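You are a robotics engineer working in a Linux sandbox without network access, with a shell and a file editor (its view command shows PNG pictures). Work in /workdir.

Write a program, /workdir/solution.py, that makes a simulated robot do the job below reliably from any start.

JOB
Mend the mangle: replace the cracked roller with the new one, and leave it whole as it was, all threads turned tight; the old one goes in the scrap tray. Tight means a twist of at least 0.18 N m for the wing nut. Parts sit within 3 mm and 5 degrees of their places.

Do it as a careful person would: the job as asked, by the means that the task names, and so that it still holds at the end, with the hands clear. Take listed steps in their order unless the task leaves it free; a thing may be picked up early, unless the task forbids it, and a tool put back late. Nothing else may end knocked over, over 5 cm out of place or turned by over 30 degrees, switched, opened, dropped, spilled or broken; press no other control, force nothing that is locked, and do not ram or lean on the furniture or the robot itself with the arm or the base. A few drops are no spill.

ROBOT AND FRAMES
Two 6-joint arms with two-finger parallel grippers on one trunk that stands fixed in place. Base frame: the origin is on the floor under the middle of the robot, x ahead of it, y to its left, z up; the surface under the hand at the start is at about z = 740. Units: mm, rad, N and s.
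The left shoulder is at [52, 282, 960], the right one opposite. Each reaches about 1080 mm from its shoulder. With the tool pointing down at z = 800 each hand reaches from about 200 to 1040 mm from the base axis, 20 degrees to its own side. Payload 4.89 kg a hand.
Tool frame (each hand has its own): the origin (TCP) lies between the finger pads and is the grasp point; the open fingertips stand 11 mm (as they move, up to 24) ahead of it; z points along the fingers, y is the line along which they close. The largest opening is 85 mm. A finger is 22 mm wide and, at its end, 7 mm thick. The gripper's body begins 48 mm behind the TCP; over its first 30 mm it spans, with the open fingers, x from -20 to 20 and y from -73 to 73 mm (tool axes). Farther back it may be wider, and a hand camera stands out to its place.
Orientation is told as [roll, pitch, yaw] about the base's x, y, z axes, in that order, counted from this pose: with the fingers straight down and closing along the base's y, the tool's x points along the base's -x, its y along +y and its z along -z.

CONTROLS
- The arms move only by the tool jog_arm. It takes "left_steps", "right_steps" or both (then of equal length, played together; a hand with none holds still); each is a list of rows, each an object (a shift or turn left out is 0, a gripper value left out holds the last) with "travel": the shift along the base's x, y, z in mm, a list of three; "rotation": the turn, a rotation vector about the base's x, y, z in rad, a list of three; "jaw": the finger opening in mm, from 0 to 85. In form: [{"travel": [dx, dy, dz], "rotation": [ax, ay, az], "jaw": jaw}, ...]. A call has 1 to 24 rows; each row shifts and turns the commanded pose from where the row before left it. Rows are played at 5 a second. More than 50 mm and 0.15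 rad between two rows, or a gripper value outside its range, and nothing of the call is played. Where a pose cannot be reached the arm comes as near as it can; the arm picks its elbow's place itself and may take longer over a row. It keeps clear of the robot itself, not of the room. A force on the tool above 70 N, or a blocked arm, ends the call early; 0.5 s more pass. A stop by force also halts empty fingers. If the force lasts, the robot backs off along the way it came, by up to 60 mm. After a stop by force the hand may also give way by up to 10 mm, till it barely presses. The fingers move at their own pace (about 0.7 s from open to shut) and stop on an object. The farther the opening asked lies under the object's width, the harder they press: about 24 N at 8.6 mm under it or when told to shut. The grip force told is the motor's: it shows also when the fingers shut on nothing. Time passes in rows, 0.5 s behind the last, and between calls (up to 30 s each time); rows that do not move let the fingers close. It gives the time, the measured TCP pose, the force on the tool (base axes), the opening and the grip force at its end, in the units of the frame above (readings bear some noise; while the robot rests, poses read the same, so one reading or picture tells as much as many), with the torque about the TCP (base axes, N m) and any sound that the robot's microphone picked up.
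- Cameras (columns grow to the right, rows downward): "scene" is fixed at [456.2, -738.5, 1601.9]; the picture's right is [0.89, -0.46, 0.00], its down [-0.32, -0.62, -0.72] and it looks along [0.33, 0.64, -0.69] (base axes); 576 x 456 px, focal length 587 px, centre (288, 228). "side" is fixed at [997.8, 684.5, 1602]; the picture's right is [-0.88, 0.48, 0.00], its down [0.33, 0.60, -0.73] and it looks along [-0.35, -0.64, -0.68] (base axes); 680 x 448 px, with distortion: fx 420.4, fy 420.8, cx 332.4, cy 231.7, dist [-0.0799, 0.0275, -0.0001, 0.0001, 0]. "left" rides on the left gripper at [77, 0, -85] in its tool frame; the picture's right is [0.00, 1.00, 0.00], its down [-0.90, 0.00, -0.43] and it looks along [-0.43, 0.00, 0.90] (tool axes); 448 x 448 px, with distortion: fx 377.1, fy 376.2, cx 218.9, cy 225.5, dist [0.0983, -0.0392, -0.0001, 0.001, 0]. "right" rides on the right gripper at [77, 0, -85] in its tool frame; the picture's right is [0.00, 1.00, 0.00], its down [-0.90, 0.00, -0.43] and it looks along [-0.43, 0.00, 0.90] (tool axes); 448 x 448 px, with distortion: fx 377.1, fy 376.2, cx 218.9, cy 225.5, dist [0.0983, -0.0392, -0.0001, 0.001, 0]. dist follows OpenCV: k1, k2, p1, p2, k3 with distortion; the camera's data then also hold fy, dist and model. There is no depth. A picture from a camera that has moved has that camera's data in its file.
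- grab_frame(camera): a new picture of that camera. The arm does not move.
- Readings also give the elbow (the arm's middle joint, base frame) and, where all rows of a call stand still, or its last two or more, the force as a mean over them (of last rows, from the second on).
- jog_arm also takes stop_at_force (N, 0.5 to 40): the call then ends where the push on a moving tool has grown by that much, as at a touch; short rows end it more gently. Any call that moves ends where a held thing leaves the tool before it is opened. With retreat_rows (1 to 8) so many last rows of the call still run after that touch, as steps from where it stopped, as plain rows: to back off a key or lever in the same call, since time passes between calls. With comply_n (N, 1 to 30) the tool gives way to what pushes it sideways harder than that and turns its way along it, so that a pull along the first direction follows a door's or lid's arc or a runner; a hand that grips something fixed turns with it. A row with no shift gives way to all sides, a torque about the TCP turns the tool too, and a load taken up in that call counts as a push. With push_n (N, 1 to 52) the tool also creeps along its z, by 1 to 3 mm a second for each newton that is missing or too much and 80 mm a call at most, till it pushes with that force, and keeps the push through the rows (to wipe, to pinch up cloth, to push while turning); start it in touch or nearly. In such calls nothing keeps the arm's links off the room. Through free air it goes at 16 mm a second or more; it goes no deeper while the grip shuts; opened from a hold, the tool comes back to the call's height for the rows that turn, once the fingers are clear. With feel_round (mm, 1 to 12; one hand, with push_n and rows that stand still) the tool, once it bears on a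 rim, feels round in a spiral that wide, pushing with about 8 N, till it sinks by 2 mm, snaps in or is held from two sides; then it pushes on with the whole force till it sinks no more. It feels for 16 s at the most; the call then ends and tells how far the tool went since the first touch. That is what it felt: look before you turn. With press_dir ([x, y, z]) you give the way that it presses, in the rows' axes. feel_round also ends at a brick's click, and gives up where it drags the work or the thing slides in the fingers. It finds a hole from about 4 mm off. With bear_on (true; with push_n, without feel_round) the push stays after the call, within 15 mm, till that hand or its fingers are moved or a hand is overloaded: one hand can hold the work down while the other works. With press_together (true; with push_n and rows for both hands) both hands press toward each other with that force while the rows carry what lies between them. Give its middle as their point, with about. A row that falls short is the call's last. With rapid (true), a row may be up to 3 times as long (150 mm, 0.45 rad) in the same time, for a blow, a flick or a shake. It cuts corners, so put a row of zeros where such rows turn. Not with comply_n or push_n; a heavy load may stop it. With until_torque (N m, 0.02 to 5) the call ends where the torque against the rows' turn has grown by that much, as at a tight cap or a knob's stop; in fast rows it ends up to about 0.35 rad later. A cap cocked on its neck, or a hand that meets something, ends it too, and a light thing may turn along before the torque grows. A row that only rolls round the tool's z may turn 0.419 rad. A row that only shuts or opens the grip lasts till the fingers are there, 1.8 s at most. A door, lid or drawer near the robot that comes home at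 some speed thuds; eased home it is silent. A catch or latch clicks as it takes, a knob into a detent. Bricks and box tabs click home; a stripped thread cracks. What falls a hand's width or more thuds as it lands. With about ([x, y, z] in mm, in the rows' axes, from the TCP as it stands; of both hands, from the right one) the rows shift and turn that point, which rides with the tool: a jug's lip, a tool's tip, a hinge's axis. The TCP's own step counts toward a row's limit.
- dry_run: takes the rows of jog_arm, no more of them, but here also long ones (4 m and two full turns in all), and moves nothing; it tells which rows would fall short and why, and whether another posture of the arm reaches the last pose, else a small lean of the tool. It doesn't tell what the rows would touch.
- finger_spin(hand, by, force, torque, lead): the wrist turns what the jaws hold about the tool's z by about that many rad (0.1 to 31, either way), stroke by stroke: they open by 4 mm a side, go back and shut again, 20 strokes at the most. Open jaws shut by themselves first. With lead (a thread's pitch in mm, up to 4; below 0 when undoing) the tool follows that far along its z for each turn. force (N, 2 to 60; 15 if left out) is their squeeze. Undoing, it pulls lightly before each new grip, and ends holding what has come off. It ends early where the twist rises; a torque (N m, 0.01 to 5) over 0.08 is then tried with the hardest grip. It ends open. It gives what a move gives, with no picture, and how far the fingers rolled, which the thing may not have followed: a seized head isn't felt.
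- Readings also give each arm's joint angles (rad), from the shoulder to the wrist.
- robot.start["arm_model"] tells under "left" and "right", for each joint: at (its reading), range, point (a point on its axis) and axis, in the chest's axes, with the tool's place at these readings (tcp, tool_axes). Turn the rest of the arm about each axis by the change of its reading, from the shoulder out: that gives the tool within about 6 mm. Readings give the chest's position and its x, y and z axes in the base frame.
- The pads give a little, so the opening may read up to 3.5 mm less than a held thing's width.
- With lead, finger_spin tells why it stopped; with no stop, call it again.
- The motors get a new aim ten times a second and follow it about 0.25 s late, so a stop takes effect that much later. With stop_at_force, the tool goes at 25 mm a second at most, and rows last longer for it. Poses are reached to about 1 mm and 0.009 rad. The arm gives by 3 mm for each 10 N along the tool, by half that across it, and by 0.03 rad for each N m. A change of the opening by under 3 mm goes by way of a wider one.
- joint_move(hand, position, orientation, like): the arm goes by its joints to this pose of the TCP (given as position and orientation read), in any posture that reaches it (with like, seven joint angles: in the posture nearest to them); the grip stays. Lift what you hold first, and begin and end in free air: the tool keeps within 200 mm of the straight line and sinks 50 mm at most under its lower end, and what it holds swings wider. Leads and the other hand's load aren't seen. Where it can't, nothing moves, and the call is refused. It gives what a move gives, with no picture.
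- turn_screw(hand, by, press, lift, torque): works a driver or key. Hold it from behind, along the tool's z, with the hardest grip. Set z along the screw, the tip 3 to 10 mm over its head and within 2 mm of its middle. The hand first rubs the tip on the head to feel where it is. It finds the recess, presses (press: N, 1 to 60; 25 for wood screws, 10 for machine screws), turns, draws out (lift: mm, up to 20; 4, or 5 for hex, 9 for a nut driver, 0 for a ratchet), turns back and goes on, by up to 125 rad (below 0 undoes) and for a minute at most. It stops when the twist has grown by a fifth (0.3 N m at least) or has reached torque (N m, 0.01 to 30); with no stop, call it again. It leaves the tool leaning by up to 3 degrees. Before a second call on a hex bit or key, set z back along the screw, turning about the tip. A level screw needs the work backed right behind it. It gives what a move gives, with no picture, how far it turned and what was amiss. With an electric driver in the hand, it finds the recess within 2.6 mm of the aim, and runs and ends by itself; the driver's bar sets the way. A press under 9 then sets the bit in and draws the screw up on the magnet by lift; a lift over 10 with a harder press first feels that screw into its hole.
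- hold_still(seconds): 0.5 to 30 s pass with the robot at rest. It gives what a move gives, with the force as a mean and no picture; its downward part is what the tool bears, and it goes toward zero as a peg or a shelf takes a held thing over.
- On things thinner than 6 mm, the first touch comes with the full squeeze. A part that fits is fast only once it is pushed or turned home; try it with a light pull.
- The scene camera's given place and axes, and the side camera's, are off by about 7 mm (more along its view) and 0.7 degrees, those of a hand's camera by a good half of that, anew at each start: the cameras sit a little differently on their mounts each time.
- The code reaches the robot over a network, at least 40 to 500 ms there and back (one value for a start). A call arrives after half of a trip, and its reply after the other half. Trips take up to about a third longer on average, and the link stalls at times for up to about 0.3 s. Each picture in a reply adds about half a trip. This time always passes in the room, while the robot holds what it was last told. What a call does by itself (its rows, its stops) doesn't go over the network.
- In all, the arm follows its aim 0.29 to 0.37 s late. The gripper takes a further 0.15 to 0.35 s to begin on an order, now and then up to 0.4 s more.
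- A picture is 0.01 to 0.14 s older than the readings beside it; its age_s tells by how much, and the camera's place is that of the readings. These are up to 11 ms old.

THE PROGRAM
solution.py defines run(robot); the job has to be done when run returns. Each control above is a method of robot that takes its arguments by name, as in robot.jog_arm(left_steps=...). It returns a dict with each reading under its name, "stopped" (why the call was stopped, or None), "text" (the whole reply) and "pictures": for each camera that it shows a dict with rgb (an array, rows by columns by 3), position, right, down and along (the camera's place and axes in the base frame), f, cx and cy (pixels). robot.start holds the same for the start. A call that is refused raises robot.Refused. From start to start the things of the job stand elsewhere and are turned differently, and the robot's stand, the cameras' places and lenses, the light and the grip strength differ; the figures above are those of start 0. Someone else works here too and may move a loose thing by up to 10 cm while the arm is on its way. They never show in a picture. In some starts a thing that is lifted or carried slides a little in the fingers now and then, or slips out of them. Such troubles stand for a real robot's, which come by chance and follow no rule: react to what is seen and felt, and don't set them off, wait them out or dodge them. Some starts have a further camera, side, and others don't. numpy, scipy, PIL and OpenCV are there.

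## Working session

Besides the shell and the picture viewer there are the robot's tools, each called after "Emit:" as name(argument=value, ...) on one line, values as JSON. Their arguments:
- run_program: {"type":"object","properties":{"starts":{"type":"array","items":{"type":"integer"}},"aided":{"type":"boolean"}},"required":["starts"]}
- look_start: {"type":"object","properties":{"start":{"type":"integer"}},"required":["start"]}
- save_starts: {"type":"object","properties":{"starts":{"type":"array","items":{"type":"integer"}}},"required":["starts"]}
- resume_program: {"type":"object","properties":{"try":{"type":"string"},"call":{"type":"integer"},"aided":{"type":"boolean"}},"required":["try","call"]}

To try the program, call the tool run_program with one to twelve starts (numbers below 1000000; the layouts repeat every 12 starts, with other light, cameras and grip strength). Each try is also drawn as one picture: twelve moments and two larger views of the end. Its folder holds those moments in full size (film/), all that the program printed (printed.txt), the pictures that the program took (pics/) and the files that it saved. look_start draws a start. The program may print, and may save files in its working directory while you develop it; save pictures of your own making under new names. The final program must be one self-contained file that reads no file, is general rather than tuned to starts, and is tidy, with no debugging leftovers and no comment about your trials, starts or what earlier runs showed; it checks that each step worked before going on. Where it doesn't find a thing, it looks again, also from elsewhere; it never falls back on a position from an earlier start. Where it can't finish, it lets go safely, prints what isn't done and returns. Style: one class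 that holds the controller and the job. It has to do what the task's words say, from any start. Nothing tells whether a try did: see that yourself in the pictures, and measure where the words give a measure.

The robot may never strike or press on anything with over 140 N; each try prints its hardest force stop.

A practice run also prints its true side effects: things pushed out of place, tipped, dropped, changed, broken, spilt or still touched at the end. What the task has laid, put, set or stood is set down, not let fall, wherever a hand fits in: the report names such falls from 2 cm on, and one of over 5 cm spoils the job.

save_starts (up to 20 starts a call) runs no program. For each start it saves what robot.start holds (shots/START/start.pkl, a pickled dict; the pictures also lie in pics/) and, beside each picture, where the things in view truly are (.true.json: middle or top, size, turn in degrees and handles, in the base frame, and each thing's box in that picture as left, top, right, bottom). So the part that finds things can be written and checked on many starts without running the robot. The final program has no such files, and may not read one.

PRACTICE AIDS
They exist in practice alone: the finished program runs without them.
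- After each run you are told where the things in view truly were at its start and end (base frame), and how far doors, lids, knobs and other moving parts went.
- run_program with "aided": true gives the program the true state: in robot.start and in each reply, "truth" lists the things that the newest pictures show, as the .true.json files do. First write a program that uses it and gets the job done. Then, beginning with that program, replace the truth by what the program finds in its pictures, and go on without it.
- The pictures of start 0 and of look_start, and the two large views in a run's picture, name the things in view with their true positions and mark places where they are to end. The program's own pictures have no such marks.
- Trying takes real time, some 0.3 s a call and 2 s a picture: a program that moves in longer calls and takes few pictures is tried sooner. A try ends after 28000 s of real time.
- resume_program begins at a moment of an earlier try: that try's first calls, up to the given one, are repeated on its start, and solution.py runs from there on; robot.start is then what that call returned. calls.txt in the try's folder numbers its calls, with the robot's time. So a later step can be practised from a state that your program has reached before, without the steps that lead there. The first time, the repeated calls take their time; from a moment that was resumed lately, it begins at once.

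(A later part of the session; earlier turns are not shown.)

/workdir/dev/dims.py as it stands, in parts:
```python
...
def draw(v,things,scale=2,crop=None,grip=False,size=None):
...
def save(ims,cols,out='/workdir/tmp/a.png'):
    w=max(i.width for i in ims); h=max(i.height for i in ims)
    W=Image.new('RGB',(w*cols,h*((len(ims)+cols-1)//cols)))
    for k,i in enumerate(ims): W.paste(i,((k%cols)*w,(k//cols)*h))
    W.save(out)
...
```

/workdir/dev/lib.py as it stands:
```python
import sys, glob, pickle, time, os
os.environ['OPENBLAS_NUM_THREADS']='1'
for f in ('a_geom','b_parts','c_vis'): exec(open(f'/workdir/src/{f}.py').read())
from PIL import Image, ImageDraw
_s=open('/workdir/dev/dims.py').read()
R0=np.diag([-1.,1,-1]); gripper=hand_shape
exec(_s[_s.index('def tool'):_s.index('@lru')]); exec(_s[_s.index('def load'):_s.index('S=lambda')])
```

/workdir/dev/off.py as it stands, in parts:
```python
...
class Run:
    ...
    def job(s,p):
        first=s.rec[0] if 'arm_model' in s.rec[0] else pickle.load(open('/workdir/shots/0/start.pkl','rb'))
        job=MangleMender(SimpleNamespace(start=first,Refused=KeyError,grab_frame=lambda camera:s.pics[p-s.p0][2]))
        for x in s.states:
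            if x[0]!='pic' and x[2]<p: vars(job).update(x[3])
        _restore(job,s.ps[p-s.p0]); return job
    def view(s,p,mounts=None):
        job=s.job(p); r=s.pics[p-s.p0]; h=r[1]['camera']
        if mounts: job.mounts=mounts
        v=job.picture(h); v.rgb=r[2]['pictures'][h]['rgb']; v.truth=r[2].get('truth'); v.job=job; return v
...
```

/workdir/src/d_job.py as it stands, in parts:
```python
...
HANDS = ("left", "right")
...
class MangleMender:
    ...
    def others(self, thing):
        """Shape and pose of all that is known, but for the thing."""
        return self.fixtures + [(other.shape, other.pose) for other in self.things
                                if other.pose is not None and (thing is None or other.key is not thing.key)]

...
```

Emit:
run_program(starts=[24,25,26,27,28,29,30,7,32,33,34,35], aided=true)

```text
start 24: the program ran to its end; ended at 926 s after 485 calls; force stops 0; side effects: none; picture: runs/018_start24/film.png
truly, at the start (base frame, mm): new roller middle [727.0, 363.0, 765.0], turned 6.0 degrees; bearing block middle [744.0, 112.0, 870.0], turned -90.0 degrees; bearing block middle [744.0, -112.0, 870.0], turned -90.0 degrees; leaf spring middle [744.0, 0.0, 902.0], turned -90.0 degrees; top bar middle [744.0, 0.0, 923.0], turned -90.0 degrees; wing nut middle [726.0, 112.0, 942.0], turned -90.0 degrees; wing nut middle [762.0, -112.0, 942.0], turned -90.0 degrees; cracked roller middle [744.0, 0.0, 843.0], turned -90.0 degrees; scrap top [874.0, -310.0, 744.0], turned -90.0 degrees
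truly, at the end (base frame, mm): new roller middle [743.0, 0.0, 843.0], turned -90.0 degrees; bearing block middle [744.0, 112.0, 869.0], turned -90.0 degrees; bearing block middle [744.0, -112.0, 869.0], turned -90.0 degrees; top bar middle [744.0, 0.0, 923.0], turned -90.0 degrees; wing nut middle [726.0, 112.0, 948.0], turned -89.0 degrees; wing nut middle [569.0, -379.0, 751.0], turned -85.0 degrees; cracked roller middle [877.0, -312.0, 765.0], turned -90.0 degrees; scrap top [874.0, -310.0, 744.0], turned -90.0 degrees
truly, parts that move: mangle crank turns from 0 (shut) to 360 (open) degrees: 0 at the start, 0 to 0 on the way, 0 at the end
Stopped: row 1 steps farther than a row can; nothing moved. Not done: fit the wing nut; fit the wing nut; check the scrap tray.

start 25: the program ran to its end; ended at 1205 s after 602 calls; force stops 0; side effects: none; picture: runs/018_start25/film.png
truly, at the start (base frame, mm): new roller middle [749.0, 163.0, 761.0], turned -20.0 degrees; bearing block middle [794.0, 62.0, 870.0], turned -90.0 degrees; bearing block middle [794.0, -162.0, 870.0], turned -90.0 degrees; leaf spring middle [794.0, -50.0, 902.0], turned -90.0 degrees; top bar middle [794.0, -50.0, 923.0], turned -90.0 degrees; wing nut middle [776.0, 62.0, 942.0], turned -90.0 degrees; wing nut middle [812.0, -162.0, 942.0], turned -90.0 degrees; cracked roller middle [794.0, -50.0, 843.0], turned -90.0 degrees; scrap top [924.0, -360.0, 744.0], turned -90.0 degrees
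truly, at the end (base frame, mm): new roller middle [794.0, -50.0, 842.0], turned -90.0 degrees; bearing block middle [794.0, 62.0, 869.0], turned -90.0 degrees; bearing block middle [795.0, -162.0, 869.0], turned -90.0 degrees; leaf spring middle [794.0, -50.0, 901.0], turned -90.0 degrees; top bar middle [793.0, -51.0, 923.0], turned -90.0 degrees; wing nut middle [776.0, 62.0, 942.0], turned -163.0 degrees; wing nut middle [812.0, -162.0, 942.0], turned -119.0 degrees; cracked roller middle [923.0, -363.0, 765.0], turned -90.0 degrees; scrap top [924.0, -360.0, 744.0], turned -90.0 degrees
truly, parts that move: mangle crank turns from 0 (shut) to 360 (open) degrees: 0 at the start, 0 to 0 on the way, 0 at the end
The mangle is mended.

start 26: the program ran to its end; ended at 1057 s after 542 calls; force stops 0; side effects: none; picture: runs/018_start26/film.png
truly, at the start (base frame, mm): new roller middle [718.0, 373.0, 761.0], turned 105.0 degrees; bearing block middle [794.0, 162.0, 870.0], turned -90.0 degrees; bearing block middle [794.0, -62.0, 870.0], turned -90.0 degrees; leaf spring middle [794.0, 50.0, 902.0], turned -90.0 degrees; top bar middle [794.0, 50.0, 923.0], turned -90.0 degrees; wing nut middle [776.0, 162.0, 942.0], turned -90.0 degrees; wing nut middle [812.0, -62.0, 942.0], turned -90.0 degrees; cracked roller middle [794.0, 50.0, 843.0], turned -90.0 degrees; scrap top [924.0, -260.0, 744.0], turned -90.0 degrees
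truly, at the end (base frame, mm): new roller middle [793.0, 49.0, 843.0], turned 90.0 degrees; bearing block middle [795.0, 162.0, 869.0], turned -90.0 degrees; top bar middle [793.0, 50.0, 923.0], turned -90.0 degrees; wing nut middle [776.0, 162.0, 948.0], turned -87.0 degrees; wing nut middle [620.0, -329.0, 751.0], turned -119.0 degrees; cracked roller middle [922.0, -261.0, 764.0], turned -90.0 degrees; scrap top [924.0, -260.0, 744.0], turned -90.0 degrees
truly, parts that move: mangle crank turns from 0 (shut) to 360 (open) degrees: 0 at the start, 0 to 0 on the way, 0 at the end
Setback: the wing nut slipped.
Setback: the right arm was held up.
Setback: the top bar slipped.
Stopped: row 1 steps farther than a row can; nothing moved. Not done: fit the wing nut; fit the wing nut; check the scrap tray.

start 27: the program ran to its end; ended at 1100 s after 511 calls; force stops 1, the hardest at 70 N; side effects: none; picture: runs/018_start27/film.png
truly, at the start (base frame, mm): new roller middle [1000.0, 303.0, 765.0], turned -24.0 degrees; bearing block middle [794.0, 62.0, 870.0], turned -90.0 degrees; bearing block middle [794.0, -162.0, 870.0], turned -90.0 degrees; leaf spring middle [794.0, -50.0, 902.0], turned -90.0 degrees; top bar middle [794.0, -50.0, 923.0], turned -90.0 degrees; wing nut middle [776.0, 62.0, 942.0], turned -90.0 degrees; wing nut middle [812.0, -162.0, 942.0], turned -90.0 degrees; cracked roller middle [794.0, -50.0, 843.0], turned -90.0 degrees; scrap top [924.0, -360.0, 744.0], turned -90.0 degrees
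truly, at the end (base frame, mm): new roller middle [794.0, -50.0, 843.0], turned -90.0 degrees; bearing block middle [794.0, 62.0, 870.0], turned -90.0 degrees; bearing block middle [795.0, -162.0, 870.0], turned -90.0 degrees; leaf spring middle [794.0, -52.0, 902.0], turned -90.0 degrees; top bar middle [793.0, -49.0, 923.0], turned -90.0 degrees; wing nut middle [776.0, 62.0, 948.0], turned -90.0 degrees; wing nut middle [620.0, -428.0, 751.0], turned -112.0 degrees; cracked roller middle [923.0, -361.0, 765.0], turned -90.0 degrees; scrap top [924.0, -360.0, 744.0], turned -90.0 degrees
truly, parts that move: mangle crank turns from 0 (shut) to 360 (open) degrees: 0 at the start, 0 to 0 on the way, 0 at the end
Setback: the left arm was held up.
Stopped: row 1 steps farther than a row can; nothing moved. Not done: fit the wing nut; fit the wing nut; check the scrap tray.

start 28: the program ran to its end; ended at 1051 s after 555 calls; force stops 0; side effects: none; picture: runs/018_start28/film.png
truly, at the start (base frame, mm): new roller middle [941.0, 333.0, 761.0], turned -80.0 degrees; bearing block middle [744.0, 62.0, 870.0], turned -90.0 degrees; bearing block middle [744.0, -162.0, 870.0], turned -90.0 degrees; leaf spring middle [744.0, -50.0, 902.0], turned -90.0 degrees; top bar middle [744.0, -50.0, 923.0], turned -90.0 degrees; wing nut middle [726.0, 62.0, 942.0], turned -90.0 degrees; wing nut middle [762.0, -162.0, 942.0], turned -90.0 degrees; cracked roller middle [744.0, -50.0, 843.0], turned -90.0 degrees; scrap top [874.0, -360.0, 744.0], turned -90.0 degrees
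truly, at the end (base frame, mm): new roller middle [743.0, -48.0, 842.0], turned -90.0 degrees; bearing block middle [744.0, 61.0, 869.0], turned -90.0 degrees; bearing block middle [745.0, -162.0, 869.0], turned -90.0 degrees; top bar middle [744.0, -51.0, 923.0], turned -90.0 degrees; wing nut middle [726.0, 62.0, 948.0], turned -89.0 degrees; wing nut middle [570.0, -427.0, 751.0], turned -81.0 degrees; cracked roller middle [878.0, -361.0, 765.0], turned -90.0 degrees; scrap top [874.0, -360.0, 744.0], turned -90.0 degrees
truly, parts that move: mangle crank turns from 0 (shut) to 360 (open) degrees: 0 at the start, 0 to 0 on the way, 0 at the end
Setback: the wing nut slipped.
Setback: the wing nut slipped.
Setback: the bearing block slipped.
Setback: the bearing block slipped.
Stopped: row 1 steps farther than a row can; nothing moved. Not done: fit the wing nut; fit the wing nut; check the scrap tray.

start 29: the program ran to its end; ended at 1211 s after 618 calls; force stops 0; side effects: none; picture: runs/018_start29/film.png
truly, at the start (base frame, mm): new roller middle [850.0, 205.0, 761.0], turned -111.0 degrees; bearing block middle [694.0, 262.0, 870.0], turned -90.0 degrees; bearing block middle [694.0, 38.0, 870.0], turned -90.0 degrees; leaf spring middle [694.0, 150.0, 902.0], turned -90.0 degrees; top bar middle [694.0, 150.0, 923.0], turned -90.0 degrees; wing nut middle [676.0, 262.0, 942.0], turned -90.0 degrees; wing nut middle [712.0, 38.0, 942.0], turned -90.0 degrees; cracked roller middle [694.0, 150.0, 843.0], turned -90.0 degrees; scrap top [824.0, -160.0, 744.0], turned -90.0 degrees
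truly, at the end (base frame, mm): new roller middle [695.0, 150.0, 842.0], turned -90.0 degrees; bearing block middle [694.0, 262.0, 869.0], turned -90.0 degrees; bearing block middle [694.0, 39.0, 869.0], turned -90.0 degrees; leaf spring middle [693.0, 151.0, 901.0], turned -90.0 degrees; top bar middle [695.0, 150.0, 923.0], turned -90.0 degrees; wing nut middle [676.0, 262.0, 942.0], turned -139.0 degrees; wing nut middle [712.0, 38.0, 942.0], turned -133.0 degrees; cracked roller middle [822.0, -159.0, 765.0], turned -89.0 degrees; scrap top [824.0, -160.0, 744.0], turned -90.0 degrees
truly, parts that move: mangle crank turns from 0 (shut) to 360 (open) degrees: 0 at the start, 0 to 0 on the way, 0 at the end
Setback: the new roller is no longer where it was.
The mangle is mended.

start 30: the program ran to its end; ended at 1120 s after 539 calls; force stops 0; side effects: none; picture: runs/018_start30/film.png
truly, at the start (base frame, mm): new roller middle [724.0, 155.0, 761.0], turned 35.0 degrees; bearing block middle [794.0, 62.0, 870.0], turned -90.0 degrees; bearing block middle [794.0, -162.0, 870.0], turned -90.0 degrees; leaf spring middle [794.0, -50.0, 902.0], turned -90.0 degrees; top bar middle [794.0, -50.0, 923.0], turned -90.0 degrees; wing nut middle [776.0, 62.0, 942.0], turned -90.0 degrees; wing nut middle [812.0, -162.0, 942.0], turned -90.0 degrees; cracked roller middle [794.0, -50.0, 843.0], turned -90.0 degrees; scrap top [924.0, -360.0, 744.0], turned -90.0 degrees
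truly, at the end (base frame, mm): new roller middle [795.0, -50.0, 842.0], turned 90.0 degrees; bearing block middle [795.0, 61.0, 869.0], turned -90.0 degrees; bearing block middle [795.0, -162.0, 869.0], turned -90.0 degrees; leaf spring middle [793.0, -51.0, 901.0], turned -90.0 degrees; top bar middle [794.0, -49.0, 923.0], turned -90.0 degrees; wing nut middle [776.0, 62.0, 948.0], turned -88.0 degrees; wing nut middle [630.0, -430.0, 751.0], turned 67.0 degrees; cracked roller middle [926.0, -362.0, 765.0], turned -90.0 degrees; scrap top [924.0, -360.0, 744.0], turned -90.0 degrees
truly, parts that move: mangle crank turns from 0 (shut) to 360 (open) degrees: 0 at the start, 0 to 0 on the way, 0 at the end
Stopped: row 1 steps farther than a row can; nothing moved. Not done: fit the wing nut; fit the wing nut; check the scrap tray.

start 7: the program ran to its end; ended at 1043 s after 477 calls; force stops 0; side effects: none; picture: runs/018_start7/film.png
truly, at the start (base frame, mm): new roller middle [754.0, 267.0, 761.0], turned 60.0 degrees; bearing block middle [594.0, 262.0, 870.0], turned -90.0 degrees; bearing block middle [594.0, 38.0, 870.0], turned -90.0 degrees; leaf spring middle [594.0, 150.0, 902.0], turned -90.0 degrees; top bar middle [594.0, 150.0, 923.0], turned -90.0 degrees; wing nut middle [576.0, 262.0, 942.0], turned -90.0 degrees; wing nut middle [612.0, 38.0, 942.0], turned -90.0 degrees; cracked roller middle [594.0, 150.0, 843.0], turned -90.0 degrees; scrap top [724.0, -160.0, 744.0], turned -90.0 degrees; mangle crank middle [594.0, 141.0, 798.0], turned to 0.0 degrees (shut 0.0, open 360.0)
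truly, at the end (base frame, mm): new roller middle [594.0, 150.0, 843.0], turned 90.0 degrees; bearing block middle [595.0, 262.0, 870.0], turned -90.0 degrees; bearing block middle [595.0, 37.0, 870.0], turned -90.0 degrees; leaf spring middle [594.0, 151.0, 902.0], turned -90.0 degrees; top bar middle [594.0, 150.0, 923.0], turned -90.0 degrees; wing nut middle [576.0, 262.0, 948.0], turned -88.0 degrees; wing nut middle [419.0, -229.0, 751.0], turned -85.0 degrees; cracked roller middle [723.0, -160.0, 765.0], turned -90.0 degrees
truly, parts that move: mangle crank turns from 0 (shut) to 360 (open) degrees: 0 at the start, 0 to 0 on the way, 0 at the end
Setback: the bearing block is no longer where it was.
Setback: the bearing block slipped.
Stopped: row 1 steps farther than a row can; nothing moved. Not done: fit the wing nut; fit the wing nut; check the scrap tray.

start 32: the program ran to its end; ended at 1312 s after 636 calls; force stops 1, the hardest at 74 N; side effects: none; picture: runs/018_start32/film.png
truly, at the start (base frame, mm): new roller middle [692.0, 486.0, 761.0], turned -32.0 degrees; bearing block middle [694.0, 262.0, 870.0], turned -90.0 degrees; bearing block middle [694.0, 38.0, 870.0], turned -90.0 degrees; leaf spring middle [694.0, 150.0, 902.0], turned -90.0 degrees; top bar middle [694.0, 150.0, 923.0], turned -90.0 degrees; wing nut middle [676.0, 262.0, 942.0], turned -90.0 degrees; wing nut middle [712.0, 38.0, 942.0], turned -90.0 degrees; cracked roller middle [694.0, 150.0, 843.0], turned -90.0 degrees; scrap top [824.0, -160.0, 744.0], turned -90.0 degrees; roller rest middle [824.0, 460.0, 757.0], turned -90.0 degrees
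truly, at the end (base frame, mm): new roller middle [694.0, 150.0, 842.0], turned -90.0 degrees; bearing block middle [694.0, 262.0, 869.0], turned -90.0 degrees; bearing block middle [694.0, 38.0, 869.0], turned -90.0 degrees; leaf spring middle [693.0, 150.0, 901.0], turned -90.0 degrees; top bar middle [694.0, 151.0, 923.0], turned -90.0 degrees; wing nut middle [676.0, 262.0, 942.0], turned 139.0 degrees; wing nut middle [712.0, 38.0, 942.0], turned 48.0 degrees; cracked roller middle [822.0, -161.0, 765.0], turned -90.0 degrees; scrap top [824.0, -160.0, 744.0], turned -90.0 degrees
truly, parts that move: mangle crank turns from 0 (shut) to 360 (open) degrees: 0 at the start, 0 to 0 on the way, 0 at the end
Setback: the wing nut slipped.
Setback: the new roller is no longer where it was.
The mangle is mended.

start 33: the program ran to its end; ended at 1773 s after 835 calls; force stops 0; side effects: none; picture: runs/018_start33/film.png
truly, at the start (base frame, mm): new roller middle [776.0, 452.0, 764.0], turned -166.0 degrees; bearing block middle [744.0, 262.0, 870.0], turned -90.0 degrees; bearing block middle [744.0, 38.0, 870.0], turned -90.0 degrees; leaf spring middle [744.0, 150.0, 902.0], turned -90.0 degrees; top bar middle [744.0, 150.0, 923.0], turned -90.0 degrees; wing nut middle [726.0, 262.0, 942.0], turned -90.0 degrees; wing nut middle [762.0, 38.0, 942.0], turned -90.0 degrees; cracked roller middle [744.0, 150.0, 843.0], turned -90.0 degrees; scrap top [874.0, -160.0, 744.0], turned -90.0 degrees
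truly, at the end (base frame, mm): new roller middle [743.0, 150.0, 842.0], turned -90.0 degrees; bearing block middle [744.0, 261.0, 869.0], turned -90.0 degrees; bearing block middle [744.0, 39.0, 869.0], turned -90.0 degrees; top bar middle [744.0, 151.0, 923.0], turned -90.0 degrees; wing nut middle [762.0, 38.0, 942.0], turned -127.0 degrees; cracked roller middle [875.0, -162.0, 765.0], turned -90.0 degrees; scrap top [874.0, -160.0, 744.0], turned -90.0 degrees
truly, parts that move: mangle crank turns from 0 (shut) to 360 (open) degrees: 0 at the start, 0 to 0 on the way, 0 at the end
Setback: the wing nut does not go into its seat.
The mangle is mended.

start 34: the program ran to its end; ended at 1359 s after 777 calls; force stops 0; side effects: none; picture: runs/018_start34/film.png
truly, at the start (base frame, mm): new roller middle [880.0, 469.0, 764.0], turned 0.0 degrees; bearing block middle [794.0, 262.0, 870.0], turned -90.0 degrees; bearing block middle [794.0, 38.0, 870.0], turned -90.0 degrees; leaf spring middle [794.0, 150.0, 902.0], turned -90.0 degrees; top bar middle [794.0, 150.0, 923.0], turned -90.0 degrees; wing nut middle [776.0, 262.0, 942.0], turned -90.0 degrees; wing nut middle [812.0, 38.0, 942.0], turned -90.0 degrees; cracked roller middle [794.0, 150.0, 843.0], turned -90.0 degrees; scrap top [924.0, -160.0, 744.0], turned -90.0 degrees
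truly, at the end (base frame, mm): new roller middle [793.0, 151.0, 842.0], turned -90.0 degrees; bearing block middle [795.0, 261.0, 869.0], turned -90.0 degrees; bearing block middle [795.0, 37.0, 869.0], turned -90.0 degrees; top bar middle [793.0, 149.0, 923.0], turned -90.0 degrees; wing nut middle [776.0, 262.0, 948.0], turned -89.0 degrees; wing nut middle [622.0, -229.0, 751.0], turned 69.0 degrees; cracked roller middle [912.0, -160.0, 765.0], turned -91.0 degrees; scrap top [924.0, -160.0, 744.0], turned -90.0 degrees
truly, parts that move: mangle crank turns from 0 (shut) to 360 (open) degrees: 0 at the start, 0 to 0 on the way, 0 at the end
Setback: the wing nut slipped.
Setback: the wing nut slipped.
Setback: the wing nut slipped.
Setback: the right arm was held up.
Stopped: row 1 steps farther than a row can; nothing moved. Not done: fit the wing nut; fit the wing nut; check the scrap tray.

start 35: the program ran to its end; ended at 1067 s after 508 calls; force stops 1, the hardest at 70 N; side effects: mg nut0 is still touched; picture: runs/018_start35/film.png
truly, at the start (base frame, mm): new roller middle [817.0, 290.0, 760.0], turned 93.0 degrees; bearing block middle [744.0, 162.0, 870.0], turned -90.0 degrees; bearing block middle [744.0, -62.0, 870.0], turned -90.0 degrees; leaf spring middle [744.0, 50.0, 902.0], turned -90.0 degrees; top bar middle [744.0, 50.0, 923.0], turned -90.0 degrees; wing nut middle [726.0, 162.0, 942.0], turned -90.0 degrees; wing nut middle [762.0, -62.0, 942.0], turned -90.0 degrees; cracked roller middle [744.0, 50.0, 843.0], turned -90.0 degrees; scrap top [874.0, -260.0, 744.0], turned -90.0 degrees; mangle crank middle [744.0, 41.0, 798.0], turned to 0.0 degrees (shut 0.0, open 360.0)
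truly, at the end (base frame, mm): new roller middle [743.0, 51.0, 842.0], turned 90.0 degrees; bearing block middle [745.0, 162.0, 869.0], turned -90.0 degrees; bearing block middle [745.0, -63.0, 869.0], turned -90.0 degrees; leaf spring middle [744.0, 51.0, 901.0], turned -90.0 degrees; top bar middle [745.0, 49.0, 923.0], turned -90.0 degrees; wing nut middle [726.0, 162.0, 948.0], turned 92.0 degrees; wing nut middle [570.0, -330.0, 751.0], turned -112.0 degrees; cracked roller middle [875.0, -260.0, 765.0], turned -90.0 degrees; scrap top [874.0, -260.0, 744.0], turned -90.0 degrees; mangle crank middle [744.0, 41.0, 798.0], turned to 0.0 degrees (shut 0.0, open 360.0); roller rest middle [874.0, 360.0, 757.0], turned -90.0 degrees; leaflet middle [1062.0, -12.0, 873.0], turned -90.0 degrees
truly, parts that move: mangle crank turns from 0 (shut) to 360 (open) degrees: 0 at the start, 0 to 0 on the way, 0 at the end
Stopped: row 1 steps farther than a row can; nothing moved. Not done: fit the wing nut; fit the wing nut; check the scrap tray.
CRASH
```

```bash
cd /workdir; for s in 27 32 35; do echo "--- $s"; dev/lg 018_start$s "passed its limit" 4 3; done; for s in 26 34; do echo "--- $s"; dev/lg 018_start$s "held up" 4 1; done; echo; dev/lg 018_start33 "does not go" 14 1;  tail -12 runs/018_start35/log.txt | cut -c1-150
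```

```text
--- 27
709s c305 p49 confirm new roller [999.3, 303.0, 764.6] yaw156.1 tilt2.0 err [-0.7, 0.0, -0.4] true yaw-24.0 tilt16 sup 0.89
718s c310 p50 confirm new roller [999.2, 303.0, 764.6] yaw156.1 tilt2.1 err [-0.8, 0.0, -0.4] true yaw-24.0 tilt16 sup 0.86
723s c312 p50 grasp new roller [999.2, 303.0, 764.6] yaw156.1 tilt2.1 
724s c313 p50 lift new roller [998.8, 303.3, 772.5] yaw155.9 tilt2.1 
stop 315 left stopped in row 14 (left hand): the force on the tool passed its limit at 70 N (the reading [] [888.3, 304.7, 767.5] op 40.3 F [-5.4, -0.4, 4.1]
SETBACK 731s c315 p50 set_down new roller the left arm was held up
733s c316 p50 lift new roller [889.8, 303.1, 771.9] yaw141.3 tilt1.3 
733s c317 p50 plan new roller ('left', 40, '[887.7, 304.9, 781.5] yaw51.3 tilt163.9', '->', '[760.0, 342.6, 785.3] yaw0.0 tilt165.0')
--- 32
237s c102 p17 plan wing nut ('left', 16, '[675.8, 261.9, 956.2] yaw0.6 tilt180.0', '->', '[490.0, 470.0, 765.1] yaw0.0 tilt180.0')
240s c104 p18 confirm wing nut [675.8, 261.9, 940.8] yaw89.8 tilt0.0 err [-0.2, -0.1, -1.2] true yaw-90.0 tilt0 sup 0.86
247s c108 p19 confirm wing nut [675.8, 261.9, 941.3] yaw89.8 tilt0.0 err [-0.2, -0.1, -0.7] true yaw-90.0 tilt0 sup 0.87
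250s c110 p19 grasp wing nut [675.8, 261.9, 941.3] yaw89.8 tilt0.0 
stop 140 left stopped in row 7 (left hand): the force on the tool passed its limit at 74 N (the readings [] [694.1, 262.8, 966.9] op 0.3 F [3.9, -7.8, -0.6]
SETBACK 356s c142 p19 unscrew wing nut the wing nut slipped
rank p20 1 [(0.83, [676, 262, 947], 1), (0.82, [676, 262, 947], 0), (0.81, [676, 262, 947], 0)]
rank p21 2 [(0.75, [676, 262, 948], 0), (0.46, [671, 263, 955], 5), (0.45, [672, 263, 949], 8)]
--- 35
1051s c496 p89 lift wing nut [726.9, 162.0, 962.1] yaw89.8 tilt0.1 
1054s c501 p91 measure_load wing nut [725.7, 155.9, 961.8] yaw89.4 tilt5.6 err [0.7, -0.1, -0.2] true yaw89.0 tilt11 sup 0.73
1061s c505 p91 lower_into_seat wing nut [726.7, 160.7, 948.5] yaw89.9 tilt0.4 
REFUSED jog_arm row 1 steps farther than a row can; nothing moved
stop 508 left stopped in row 2 (left hand): the force on the tool passed its limit at 70 N (the readings [] [724.4, 173.7, 964.7] op 55.4 F [1.1, -0.2, 0.1]
Traceback (most recent call last):
File "solution.py", line 1447, in run
try: job.mend()
--- 26
658s c302 p51 set_down cracked roller [922.5, -261.0, 764.6] yaw90.4 tilt12.9 
dry right hand would fall short: row 3 (row 3: joint 3 at its end ; short by 3.0 mm and 0.14 rad; no clear posture reaches the last 
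dry right hand would fall short: row 3 (row 3: joint 3 at its end ; short by 38.0 mm and 0.733 rad; no clear posture reaches the las
dry right hand would fall short: row 3 (row 3: joint 3 at its end ; short by 24.0 mm and 0.942 rad; no clear posture reaches the las
SETBACK 663s c308 p51 locate cracked roller the right arm was held up
rank p52 1 []
--- 34
616s c299 p50 confirm cracked roller [794.7, 149.8, 841.6] yaw89.9 tilt0.3 err [-0.3, -0.2, -1.4] true yaw-90.0 tilt5 sup 0.90
623s c304 p51 confirm cracked roller [794.9, 149.6, 841.7] yaw89.9 tilt0.3 err [-0.1, -0.4, -1.3] true yaw-90.0 tilt5 sup 0.87
627s c306 p51 grasp cracked roller [794.9, 149.6, 841.7] yaw89.9 tilt0.3 
632s c307 p51 lift cracked roller [794.5, 149.9, 946.6] yaw90.3 tilt0.5 
SETBACK 634s c309 p51 set_down cracked roller the right arm was held up
636s c310 p51 lift cracked roller [791.8, 146.2, 1025.9] yaw90.4 tilt0.4 

1112s c498 p93 grasp wing nut [560.2, 460.1, 750.0] yaw112.9 tilt0.0 
1114s c499 p93 lift wing nut [561.1, 460.3, 758.3] yaw113.2 tilt0.2 
1124s c504 p95 measure_load wing nut [726.1, 263.1, 965.7] yaw90.3 tilt2.4 err [0.1, 2.1, -0.3] true yaw89.0 tilt2 sup 0.76
1136s c510 p95 lift wing nut [725.7, 262.0, 960.1] yaw89.9 tilt0.2 
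1139s c515 p97 measure_load wing nut [725.9, 261.8, 964.1] yaw89.1 tilt0.1 err [0.9, 0.8, 0.1] true yaw89.0 tilt2 sup 0.83
1147s c519 p97 lift wing nut [725.9, 261.8, 960.2] yaw90.1 tilt0.1 
1151s c524 p99 measure_load wing nut [725.8, 261.0, 963.3] yaw89.4 tilt1.0 err [0.8, 1.0, -0.7] true yaw89.0 tilt2 sup 0.84
1162s c530 p99 lift wing nut [727.3, 261.8, 959.5] yaw89.7 tilt0.2 
1166s c535 p101 measure_load wing nut [726.5, 261.3, 965.2] yaw90.2 tilt0.6 err [0.5, 1.3, -0.8] true yaw90.0 tilt2 sup 0.84
1177s c541 p101 lift wing nut [725.0, 261.8, 960.0] yaw90.2 tilt0.3 
1181s c546 p103 measure_load wing nut [725.3, 262.7, 964.7] yaw90.2 tilt0.8 err [0.3, 1.7, -0.3] true yaw90.0 tilt2 sup 0.82
1192s c552 p103 lift wing nut [726.2, 262.5, 960.7] yaw90.2 tilt0.3 
1195s c557 p105 measure_load wing nut [725.6, 262.4, 964.0] yaw89.6 tilt0.6 err [0.6, 1.4, 0.0] true yaw90.0 tilt3 sup 0.85
1203s c561 p105 lift wing nut [726.1, 260.8, 960.1] yaw90.1 tilt0.4 
SETBACK 1205s c562 p105 lower_into_seat wing nut the wing nut does not go into its seat
1206s c563 p105 lift wing nut [725.9, 260.7, 973.4] yaw90.1 tilt0.2 
    ~~~~~~~~~~~~~^^^^^^
  File "solution.py", line 744, in withdraw
    self.travel(hand, home, jaw=85)
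    ~~~~~~~~~~~^^^^^^^^^^^^^^^^^^^^
  File "solution.py", line 738, in travel
    self.move(hand, over, end, jaw=jaw)
    ~~~~~~~~~^^^^^^^^^^^^^^^^^^^^^^^^^^
  File "solution.py", line 705, in move
    raise Setback(f"the {hand} arm was held up")
<run_path>.Setback: the left arm was held up

END 1066.5 508 91 80.027521643
```

```bash
cd /workdir; cat >> dev/off.py <<'E'
    def calls(s,a,b,hand=None):
        off=s.ps[0][1]-[i for i,r in enumerate(s.rec) if i and r[0]=='grab_frame'][0]
        for n in range(a,b+1):
            r=s.rec[n-off]
            if isinstance(r[2],str): print(n,'REFUSED',r[2]); continue
            if r[0] not in('jog_arm','hold_still'): continue
            h=hand or ('left' if 'left_steps' in r[1] else 'right'); rows=r[1].get(h+'_steps',[]); o=r[2]
            print(n,h[0],len(rows),np.sum([x.get('travel',[0,0,0]) for x in rows],0).round(1).tolist(),{k[:5]:v for k,v in r[1].items() if 'steps' not in k},(o['stopped'] or '')[11:17],o[h+'_position'],o[h+'_orientation'],o[h+'_opening'],o[h+'_wrist_force'],o[h+'_moment'][2],'SHORT' if 'out of reach' in o['text'] else '')
E
python - <<'E'
exec(open('/workdir/dev/off.py').read())
R=Run('018_start32'); R.calls(134,141,'left'); print()
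R=Run('018_start33'); R.calls(505,509); R.calls(517,518); print()
ims=[draw(v,v.job.others(None),3,crop=(np.array([726,262,950.]),35),size=448) for v in (R.view(96),R.view(97))]
R=Run('018_start34'); R.calls(308,309); print(R.rec[308][2]['right_joint angles']);print()
R=Run('018_start26'); R.calls(302,308); print()
R=Run('018_start27'); R.calls(314,315); j=R.job(50)
v=R.view(48); ims.append(draw(v,v.job.others(None),1))
for p in (1,3): v=R.view(p); ims.append(draw(v,[],1))
ims.append(Image.fromarray((j.bare[::-1,::-1]*255).astype(np.uint8)).resize((448,298),0))
save(ims,3)
E
dev/lg 018_start27 "new roller put_in" 0 16 | cut -c1-200 | uniq -w 40
```

```text
134 l 8 [0.1, 0.3, -0.2] {}  [676.0, 262.4, 962.2] [-0.001, 0.004, 1.318] 16.6 [3.4, 0.6, 1.1] -0.02 
135 l 2 [0.0, 0.0, 4.0] {'stop_': 4} row 2  [676.1, 262.4, 962.2] [0.0, 0.004, 1.32] 16.6 [2.8, 1.5, 0.2] -0.05 
136 l 11 [-0.3, -0.5, -0.7] {}  [675.8, 261.2, 961.8] [0.005, 0.003, -1.819] 16.6 [4.5, -1.1, 0.9] 0.0 
137 l 8 [-0.0, 0.7, 0.2] {}  [675.8, 262.7, 961.9] [-0.003, 0.002, 1.318] 16.6 [5.9, 1.3, 1.2] 0.01 
138 l 2 [0.0, 0.0, 4.0] {'stop_': 4}  [675.5, 262.6, 964.4] [0.0, 0.002, 1.32] 16.6 [3.4, 2.2, -2.1] -0.01 
139 l 11 [0.3, -0.7, -2.4] {}  [675.5, 260.8, 963.3] [0.002, 0.003, -1.824] 14.6 [3.9, -1.8, 0.3] 0.01 
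140 l 8 [0.3, 1.1, -0.8] {} row 7  [694.1, 262.8, 966.9] [-0.026, -0.047, 0.258] 0.3 [3.9, -7.8, -0.6] 0.05 
141 l 2 [0.0, 0.0, 4.0] {'stop_': 4}  [694.8, 263.6, 970.3] [-0.021, -0.044, 0.258] 0.3 [-1.2, 0.6, -0.3] 0.01 

505 l 2 [-0.4, -0.8, -9.0] {}  [724.4, 259.4, 970.1] [0.014, -0.037, -1.581] 16.2 [0.6, 0.3, -0.4] 0.0 
506 l 2 [0.6, 0.9, -0.3] {}  [725.8, 260.9, 969.1] [0.014, -0.037, -1.581] 16.2 [-1.1, -0.5, 0.0] -0.03 
507 l 2 [-0.8, -0.6, 0.7] {}  [724.6, 260.6, 970.5] [0.011, -0.031, -1.574] 16.2 [-0.8, -0.6, -0.2] 0.02 
508 l 5 [0.4, -0.3, -14.2] {'stop_': 5} row 4  [724.7, 260.1, 965.4] [0.011, -0.031, -1.574] 16.2 [-0.2, 0.9, 0.9] 0.03 
509 l 4 [0.3, 0.2, -9.1] {'stop_': 9} row 4  [724.7, 260.1, 965.4] [0.014, -0.032, -1.58] 16.2 [-0.1, 0.4, 0.5] -0.02 
517 l 5 [0.1, -0.0, -13.8] {'stop_': 5} row 5  [724.8, 260.2, 965.2] [0.018, -0.035, -1.564] 16.2 [0.7, -0.2, 1.4] -0.05 
518 l 3 [0.0, 0.1, -9.0] {'stop_': 9} row 3  [724.8, 260.2, 965.1] [0.018, -0.035, -1.564] 16.2 [-0.1, -0.7, 1.1] 0.01 

308 r 24 [129.4, -310.0, -160.6] {}  [789.8, 146.7, 1027.2] [-0.262, 0.003, 1.578] 41.3 [0.7, -0.7, -5.9] 0.01 SHORT
309 r 1 [0, 0, 0] {}  [789.6, 147.1, 1027.6] [-0.262, 0.003, 1.578] 41.3 [-0.5, 0.3, -4.4] -0.02 
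[0.552, 1.213, 0.0, 0.021, 1.456, 1.707, -1.042]

302 r 5 [-1.8, -1.3, 55.0] {}  [920.3, -262.4, 828.9] [-0.033, -0.024, 1.578] 58.4 [0.4, -0.4, -0.4] -0.03 
307 r 6 [0.0, 0.0, 210.4] {}  [918.2, -264.4, 1040.2] [-0.037, -0.026, 1.578] 58.4 [-0.6, 0.2, 0.3] 0.0 
308 r 10 [-41.1, -22.3, 4.4] {}  [899.8, -272.5, 1040.3] [0.016, 0.032, 1.129] 85.4 [-0.7, -0.3, 0.8] 0.01 SHORT

314 l 24 [-386.4, -1.3, 257.4] {}  [996.4, 304.9, 979.3] [0.0, -0.232, -0.421] 40.3 [0.2, 0.3, -4.2] -0.03 SHORT
315 l 14 [-110.4, -0.4, -247.3] {} row 14 [888.3, 304.7, 767.5] [-0.009, -0.283, -0.672] 40.3 [-5.4, -0.4, 4.1] 0.09 
== 692s c286 p47 see_to new roller put_in
rank p48 1 [(0.82, [1001, 303, 761], 1)]
699s c290 p48 locate new roller [1000.9, 302.9, 760.6] yaw155.9 tilt0.0 err [0.9, -0.1, -4.4] true yaw-24.0 tilt16 sup 0.82
dry left hand would fall short: row 1, 2, 3 (row 1: joint 3 at its end ; short by 69.0 mm and 0.244 rad; no clear posture reaches th
dry left hand would fall short: row 1 (row 1: joint 3 at its end ; short by 26.0 mm and 0.07 rad; another posture of the arm reaches
dry left hand would fall short: row 1, 2 (row 1: joint 3 at its end ; short by 56.0 mm and 0.227 rad; another posture of the arm rea
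699s c301 p48 plan new roller None
699s c303 p48 plan new roller ('left', 42, '[998.5, 304.0, 770.3] yaw65.9 tilt165.0', '->', '[500.0, 302.6, 770.3] yaw0.0 tilt165.0')
709s c305 p49 confirm new roller [999.3, 303.0, 764.6] yaw156.1 tilt2.0 err [-0.7, 0.0, -0.4] true yaw-24.0 tilt16 sup 0.89
718s c310 p50 confirm new roller [999.2, 303.0, 764.6] yaw156.1 tilt2.1 err [-0.8, 0.0, -0.4] true yaw-24.0 tilt16 sup 0.86
723s c312 p50 grasp new roller [999.2, 303.0, 764.6] yaw156.1 tilt2.1 
724s c313 p50 lift new roller [998.8, 303.3, 772.5] yaw155.9 tilt2.1 
stop 315 left stopped in row 14 (left hand): the force on the tool passed its limit at 70 N (the reading [] [888.3, 304.7, 767.5] op 40.3 F [-5.4, -0.4, 4.1]
SETBACK 731s c315 p50 set_down new roller the left arm was held up
733s c316 p50 lift new roller [889.8, 303.1, 771.9] yaw141.3 tilt1.3 
733s c317 p50 plan new roller ('left', 40, '[887.7, 304.9, 781.5] yaw51.3 tilt163.9', '->', '[760.0, 342.6, 785.3] yaw0.0 tilt165.0')
```

View /workdir/tmp/a.png

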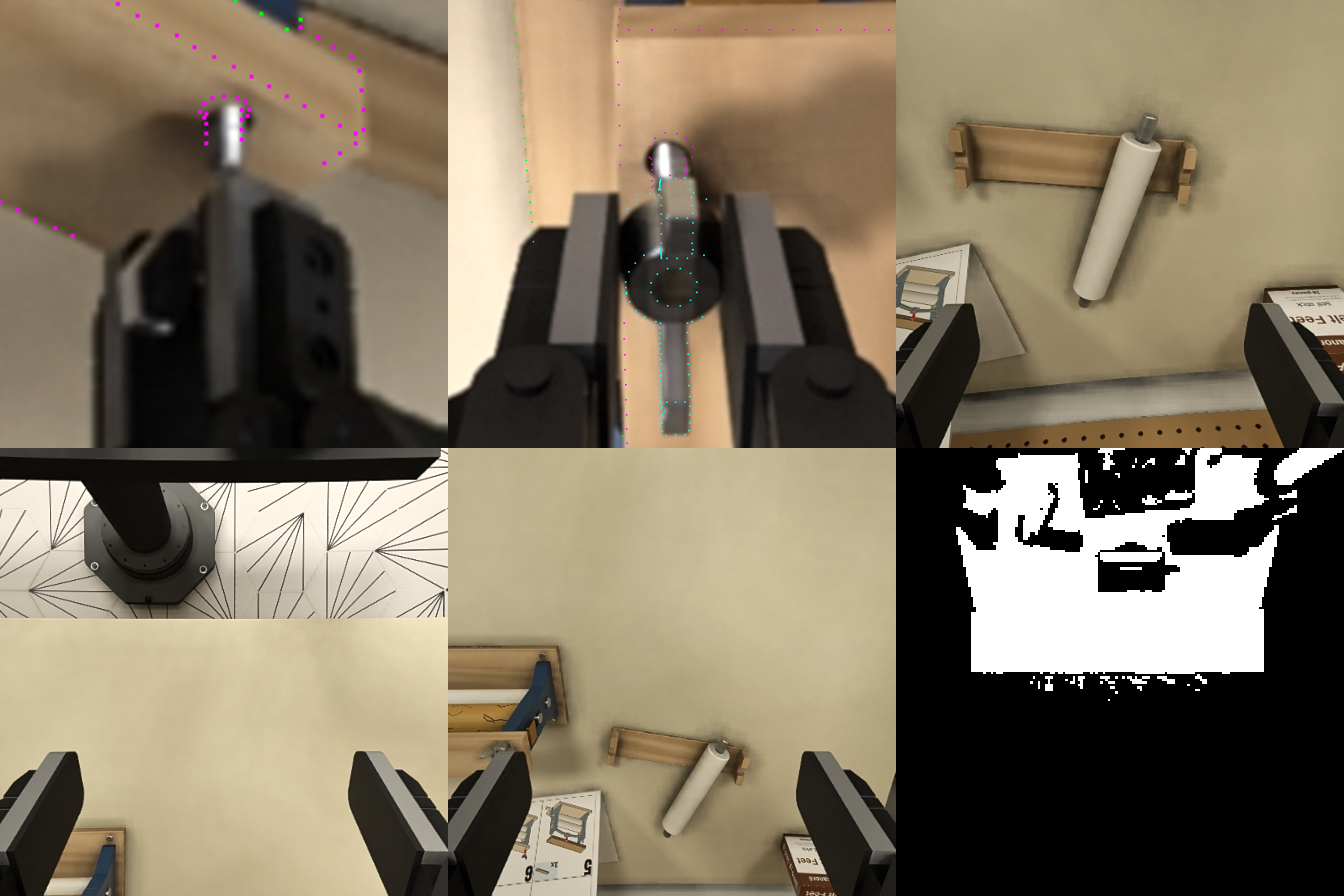

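```bash
cd /workdir
python - <<'E'
exec(open('/workdir/dev/off.py').read())
R=Run('018_start32'); st=R.rec[0]
for h in HANDS:
    m=st['arm_model'][h]; print(h,m['at'],m['range']); P=np.array(m['point']);A=np.array(m['axis']); print(np.c_[P,A]); print(m['tcp'])
for s in (24,25,26,27,28,29,30,7,32,33,34,35):
    R=Run(f'018_start{s}'); k=0; out=[]
    for n,r in enumerate(R.rec):
        if n==0 or r[0]!='jog_arm': continue
        h='left' if 'left_steps' in r[1] else 'right'; rows=r[1][h+'_steps']
        if isinstance(r[2],str): out.append(f"REF tilt {np.hypot(*prev[h+'_orientation'][:2]):.3f}"); continue
        if len(rows)==11 and rows[0].get('jaw')==48: k+=1
        if r[1].get('stop_at_force')==4: out.append(f"{h[0]}{k}:z{prev[h+'_position'][2]-900:.1f}+{r[2][h+'_position'][2]-prev[h+'_position'][2]:.1f} F{r[2][h+'_wrist_force'][2]:.0f} o{r[2][h+'_opening']-prev[h+'_opening']:.1f}{'S' if r[2]['stopped'] else ''}")
        if r[1].get('stop_at_force')==12: k=0
        prev=r[2]
    print(s,' | '.join(out))
E
```

```text
left [-0.28554, 0.08587, 0.0, 1.50988, 1.59575, 1.5708, -0.28554] [[-2.96706, 2.96706], [-1.65806, 1.95477], [0.0, 0.0], [0.03491, 2.86234], [-1.15192, 4.76475], [-2.96706, 2.96706], [-3.05433, 3.05433]]
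[[ 60.   420.     0.     0.     0.    -1.  ]
 [ 98.9  287.6    0.    -0.28   0.96   0.  ]
 [ 98.9  287.6    0.     0.     0.     0.  ]
 [ 97.   423.6  423.4   -0.28   0.96   0.  ]
 [473.   533.9  413.7    0.28  -0.96   0.  ]
 [508.7  412.1  413.7    0.96   0.28   0.  ]
 [604.7  440.2  313.7   -0.     0.     1.  ]]
[604.7, 440.2, 171.6]
right [0.40771, 0.01937, 0.0, 1.43553, 1.45578, 1.5708, 0.40771] [[-2.96706, 2.96706], [-1.65806, 1.95477], [0.0, 0.0], [0.03491, 2.86234], [-1.15192, 4.76475], [-2.96706, 2.96706], [-3.05433, 3.05433]]
[[  60.   -420.      0.      0.      0.      1.  ]
 [   5.3  -293.3     0.     -0.4     0.92    0.  ]
 [   5.3  -293.3     0.      0.      0.      0.  ]
 [  64.8  -410.3   424.9    -0.4     0.92    0.  ]
 [ 422.2  -255.9   470.3     0.4    -0.92    0.  ]
 [ 371.8  -139.3   470.3    -0.92   -0.4    -0.  ]
 [ 463.7   -99.6   370.3     0.      0.     -1.  ]]
[463.8, -99.6, 228.3]
24 r7:z61.5+0.0 F0 o0.0S | r8:z61.0+0.0 F0 o0.0S | r10:z62.1+0.0 F1 o0.0S | r11:z62.1+0.1 F-0 o0.0S | r12:z62.7+3.0 F-1 o0.0 | l10:z61.8+0.0 F1 o0.0S | l11:z61.8+0.0 F0 o0.0S | l12:z61.8+4.9 F-0 o0.0 | REF tilt 0.048
25 r8:z62.1+0.0 F0 o0.0S | r10:z62.3+0.1 F2 o0.0S | r11:z61.7+0.0 F1 o0.0S | r12:z63.0+0.0 F2 o0.0S | r13:z62.4+5.1 F-0 o0.0 | l4:z62.1+0.0 F-0 o0.0S | l9:z63.5+0.0 F0 o0.0S | l10:z62.3+0.0 F-1 o0.0S | l11:z63.1+0.0 F-1 o0.0S | l12:z63.7+2.5 F-2 o0.0
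26 r7:z63.6+0.0 F2 o0.0 | r2:z62.0+0.0 F1 o0.0S | r3:z61.6+0.1 F0 o0.0S | r4:z62.1+0.0 F-0 o0.0S | r5:z62.5+2.9 F-1 o0.0 | l6:z61.1+0.0 F0 o0.0S | l10:z62.4+0.0 F0 o0.0S | l11:z63.0+0.0 F1 o0.0S | l12:z63.2+1.3 F-1 o0.0 | REF tilt 0.040
27 r9:z61.8+0.0 F1 o0.0S | r11:z61.6+0.0 F1 o0.0S | r12:z61.9+0.0 F0 o0.0S | r13:z62.0+2.7 F-2 o0.0 | r14:z64.2+1.0 F-1 o0.0 | l10:z61.9+0.0 F0 o0.0S | l11:z62.7+0.0 F-0 o0.0S | l12:z62.9+2.5 F-1 o0.0 | REF tilt 0.019
28 r4:z62.6+0.0 F1 o0.0 | r3:z62.4+0.0 F1 o-0.4S | r5:z63.5+0.0 F-0 o0.0S | r6:z63.0+0.0 F-0 o0.0S | r7:z64.1+0.1 F-2 o-0.1S | r8:z64.2+0.7 F-1 o0.0S | r9:z64.1+1.8 F0 o0.0S | r10:z64.5+4.1 F0 o0.0 | l6:z62.8+0.0 F0 o0.0S | l9:z62.2+0.1 F0 o0.0S | l11:z63.1+0.5 F1 o0.0S | l12:z62.5+4.3 F-0 o0.0 | REF tilt 0.024
29 r6:z61.3+0.0 F1 o0.0S | r8:z61.2+0.0 F-0 o0.0S | r10:z62.8+0.0 F-0 o0.0S | r11:z61.4+0.0 F-0 o0.0S | r12:z62.6+3.4 F-0 o0.0 | l8:z61.5+0.1 F-0 o0.0S | l10:z61.4+0.3 F-0 o-0.5S | l11:z61.6+0.1 F-1 o0.0S | l12:z61.7+3.0 F-2 o0.0
30 r6:z61.1+0.0 F-0 o0.0S | r8:z61.0+0.1 F-0 o0.0S | r9:z61.5+0.1 F-1 o0.0S | r10:z61.0+0.0 F-1 o0.0S | r11:z62.9+0.0 F-0 o0.0S | r12:z62.4+0.0 F-1 o0.0S | r13:z62.5+3.1 F0 o0.0 | l8:z60.9+0.0 F0 o0.0S | l9:z61.1+0.0 F2 o0.0S | l10:z61.9+0.0 F1 o0.0S | l11:z61.2+0.1 F1 o0.0S | l12:z63.0+3.3 F0 o0.0 | REF tilt 0.052
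7 r9:z61.7+0.0 F0 o0.0S | r12:z62.6+4.0 F0 o0.0 | l10:z62.4+0.0 F0 o0.0S | l11:z61.6+0.0 F0 o0.0S | l12:z62.0+4.4 F-0 o0.0 | REF tilt 0.075
32 r11:z61.8+0.1 F0 o0.0S | r12:z61.7+1.0 F1 o0.0S | r13:z61.9+4.5 F-0 o0.0 | l8:z62.0+0.1 F-0 o0.0S | l11:z62.2+0.0 F0 o0.0S | l12:z61.9+2.5 F-2 o0.0 | l13:z66.9+3.4 F-0 o0.0 | l13:z63.3+0.2 F0 o0.0S | l14:z63.1+4.0 F-1 o0.0
33 r8:z61.2+0.0 F-0 o0.0S | r9:z61.7+0.0 F0 o0.0S | r10:z61.5+0.1 F-1 o0.0S | r11:z62.1+0.1 F-1 o0.0S | r12:z62.6+3.6 F-0 o0.0 | l9:z63.9+0.0 F-3 o0.0 | l10:z61.5+0.1 F0 o0.0S | l11:z61.4+0.0 F1 o0.0S | l12:z62.3+3.1 F-2 o0.0 | l13:z62.7+2.4 F-0 o0.0
34 l4:z61.3+0.0 F1 o0.0 | l3:z61.2+0.0 F1 o0.0S | l5:z61.7+0.1 F-2 o0.0 | l6:z61.8+0.0 F0 o0.0S | l8:z61.4+4.0 F0 o0.0 | l8:z61.6+0.0 F-0 o0.0S | l10:z62.0+0.0 F-0 o0.0S | l11:z62.1+0.0 F-0 o0.0S | l12:z62.6+2.9 F-1 o0.0 | REF tilt 0.077
35 r4:z61.8+0.0 F0 o0.0S | r9:z62.5+0.0 F0 o0.0S | r10:z62.7+0.1 F0 o0.0S | r11:z64.3+0.1 F1 o0.0S | r12:z62.8+4.5 F-0 o0.0 | l7:z61.8+0.0 F0 o0.0S | l9:z61.8+0.0 F0 o0.0S | l10:z61.8+0.1 F-0 o0.0S | l11:z62.3+0.1 F0 o-0.5S | l12:z62.5+3.4 F1 o0.0S | l13:z62.9+3.9 F0 o0.0 | REF tilt 0.324
```

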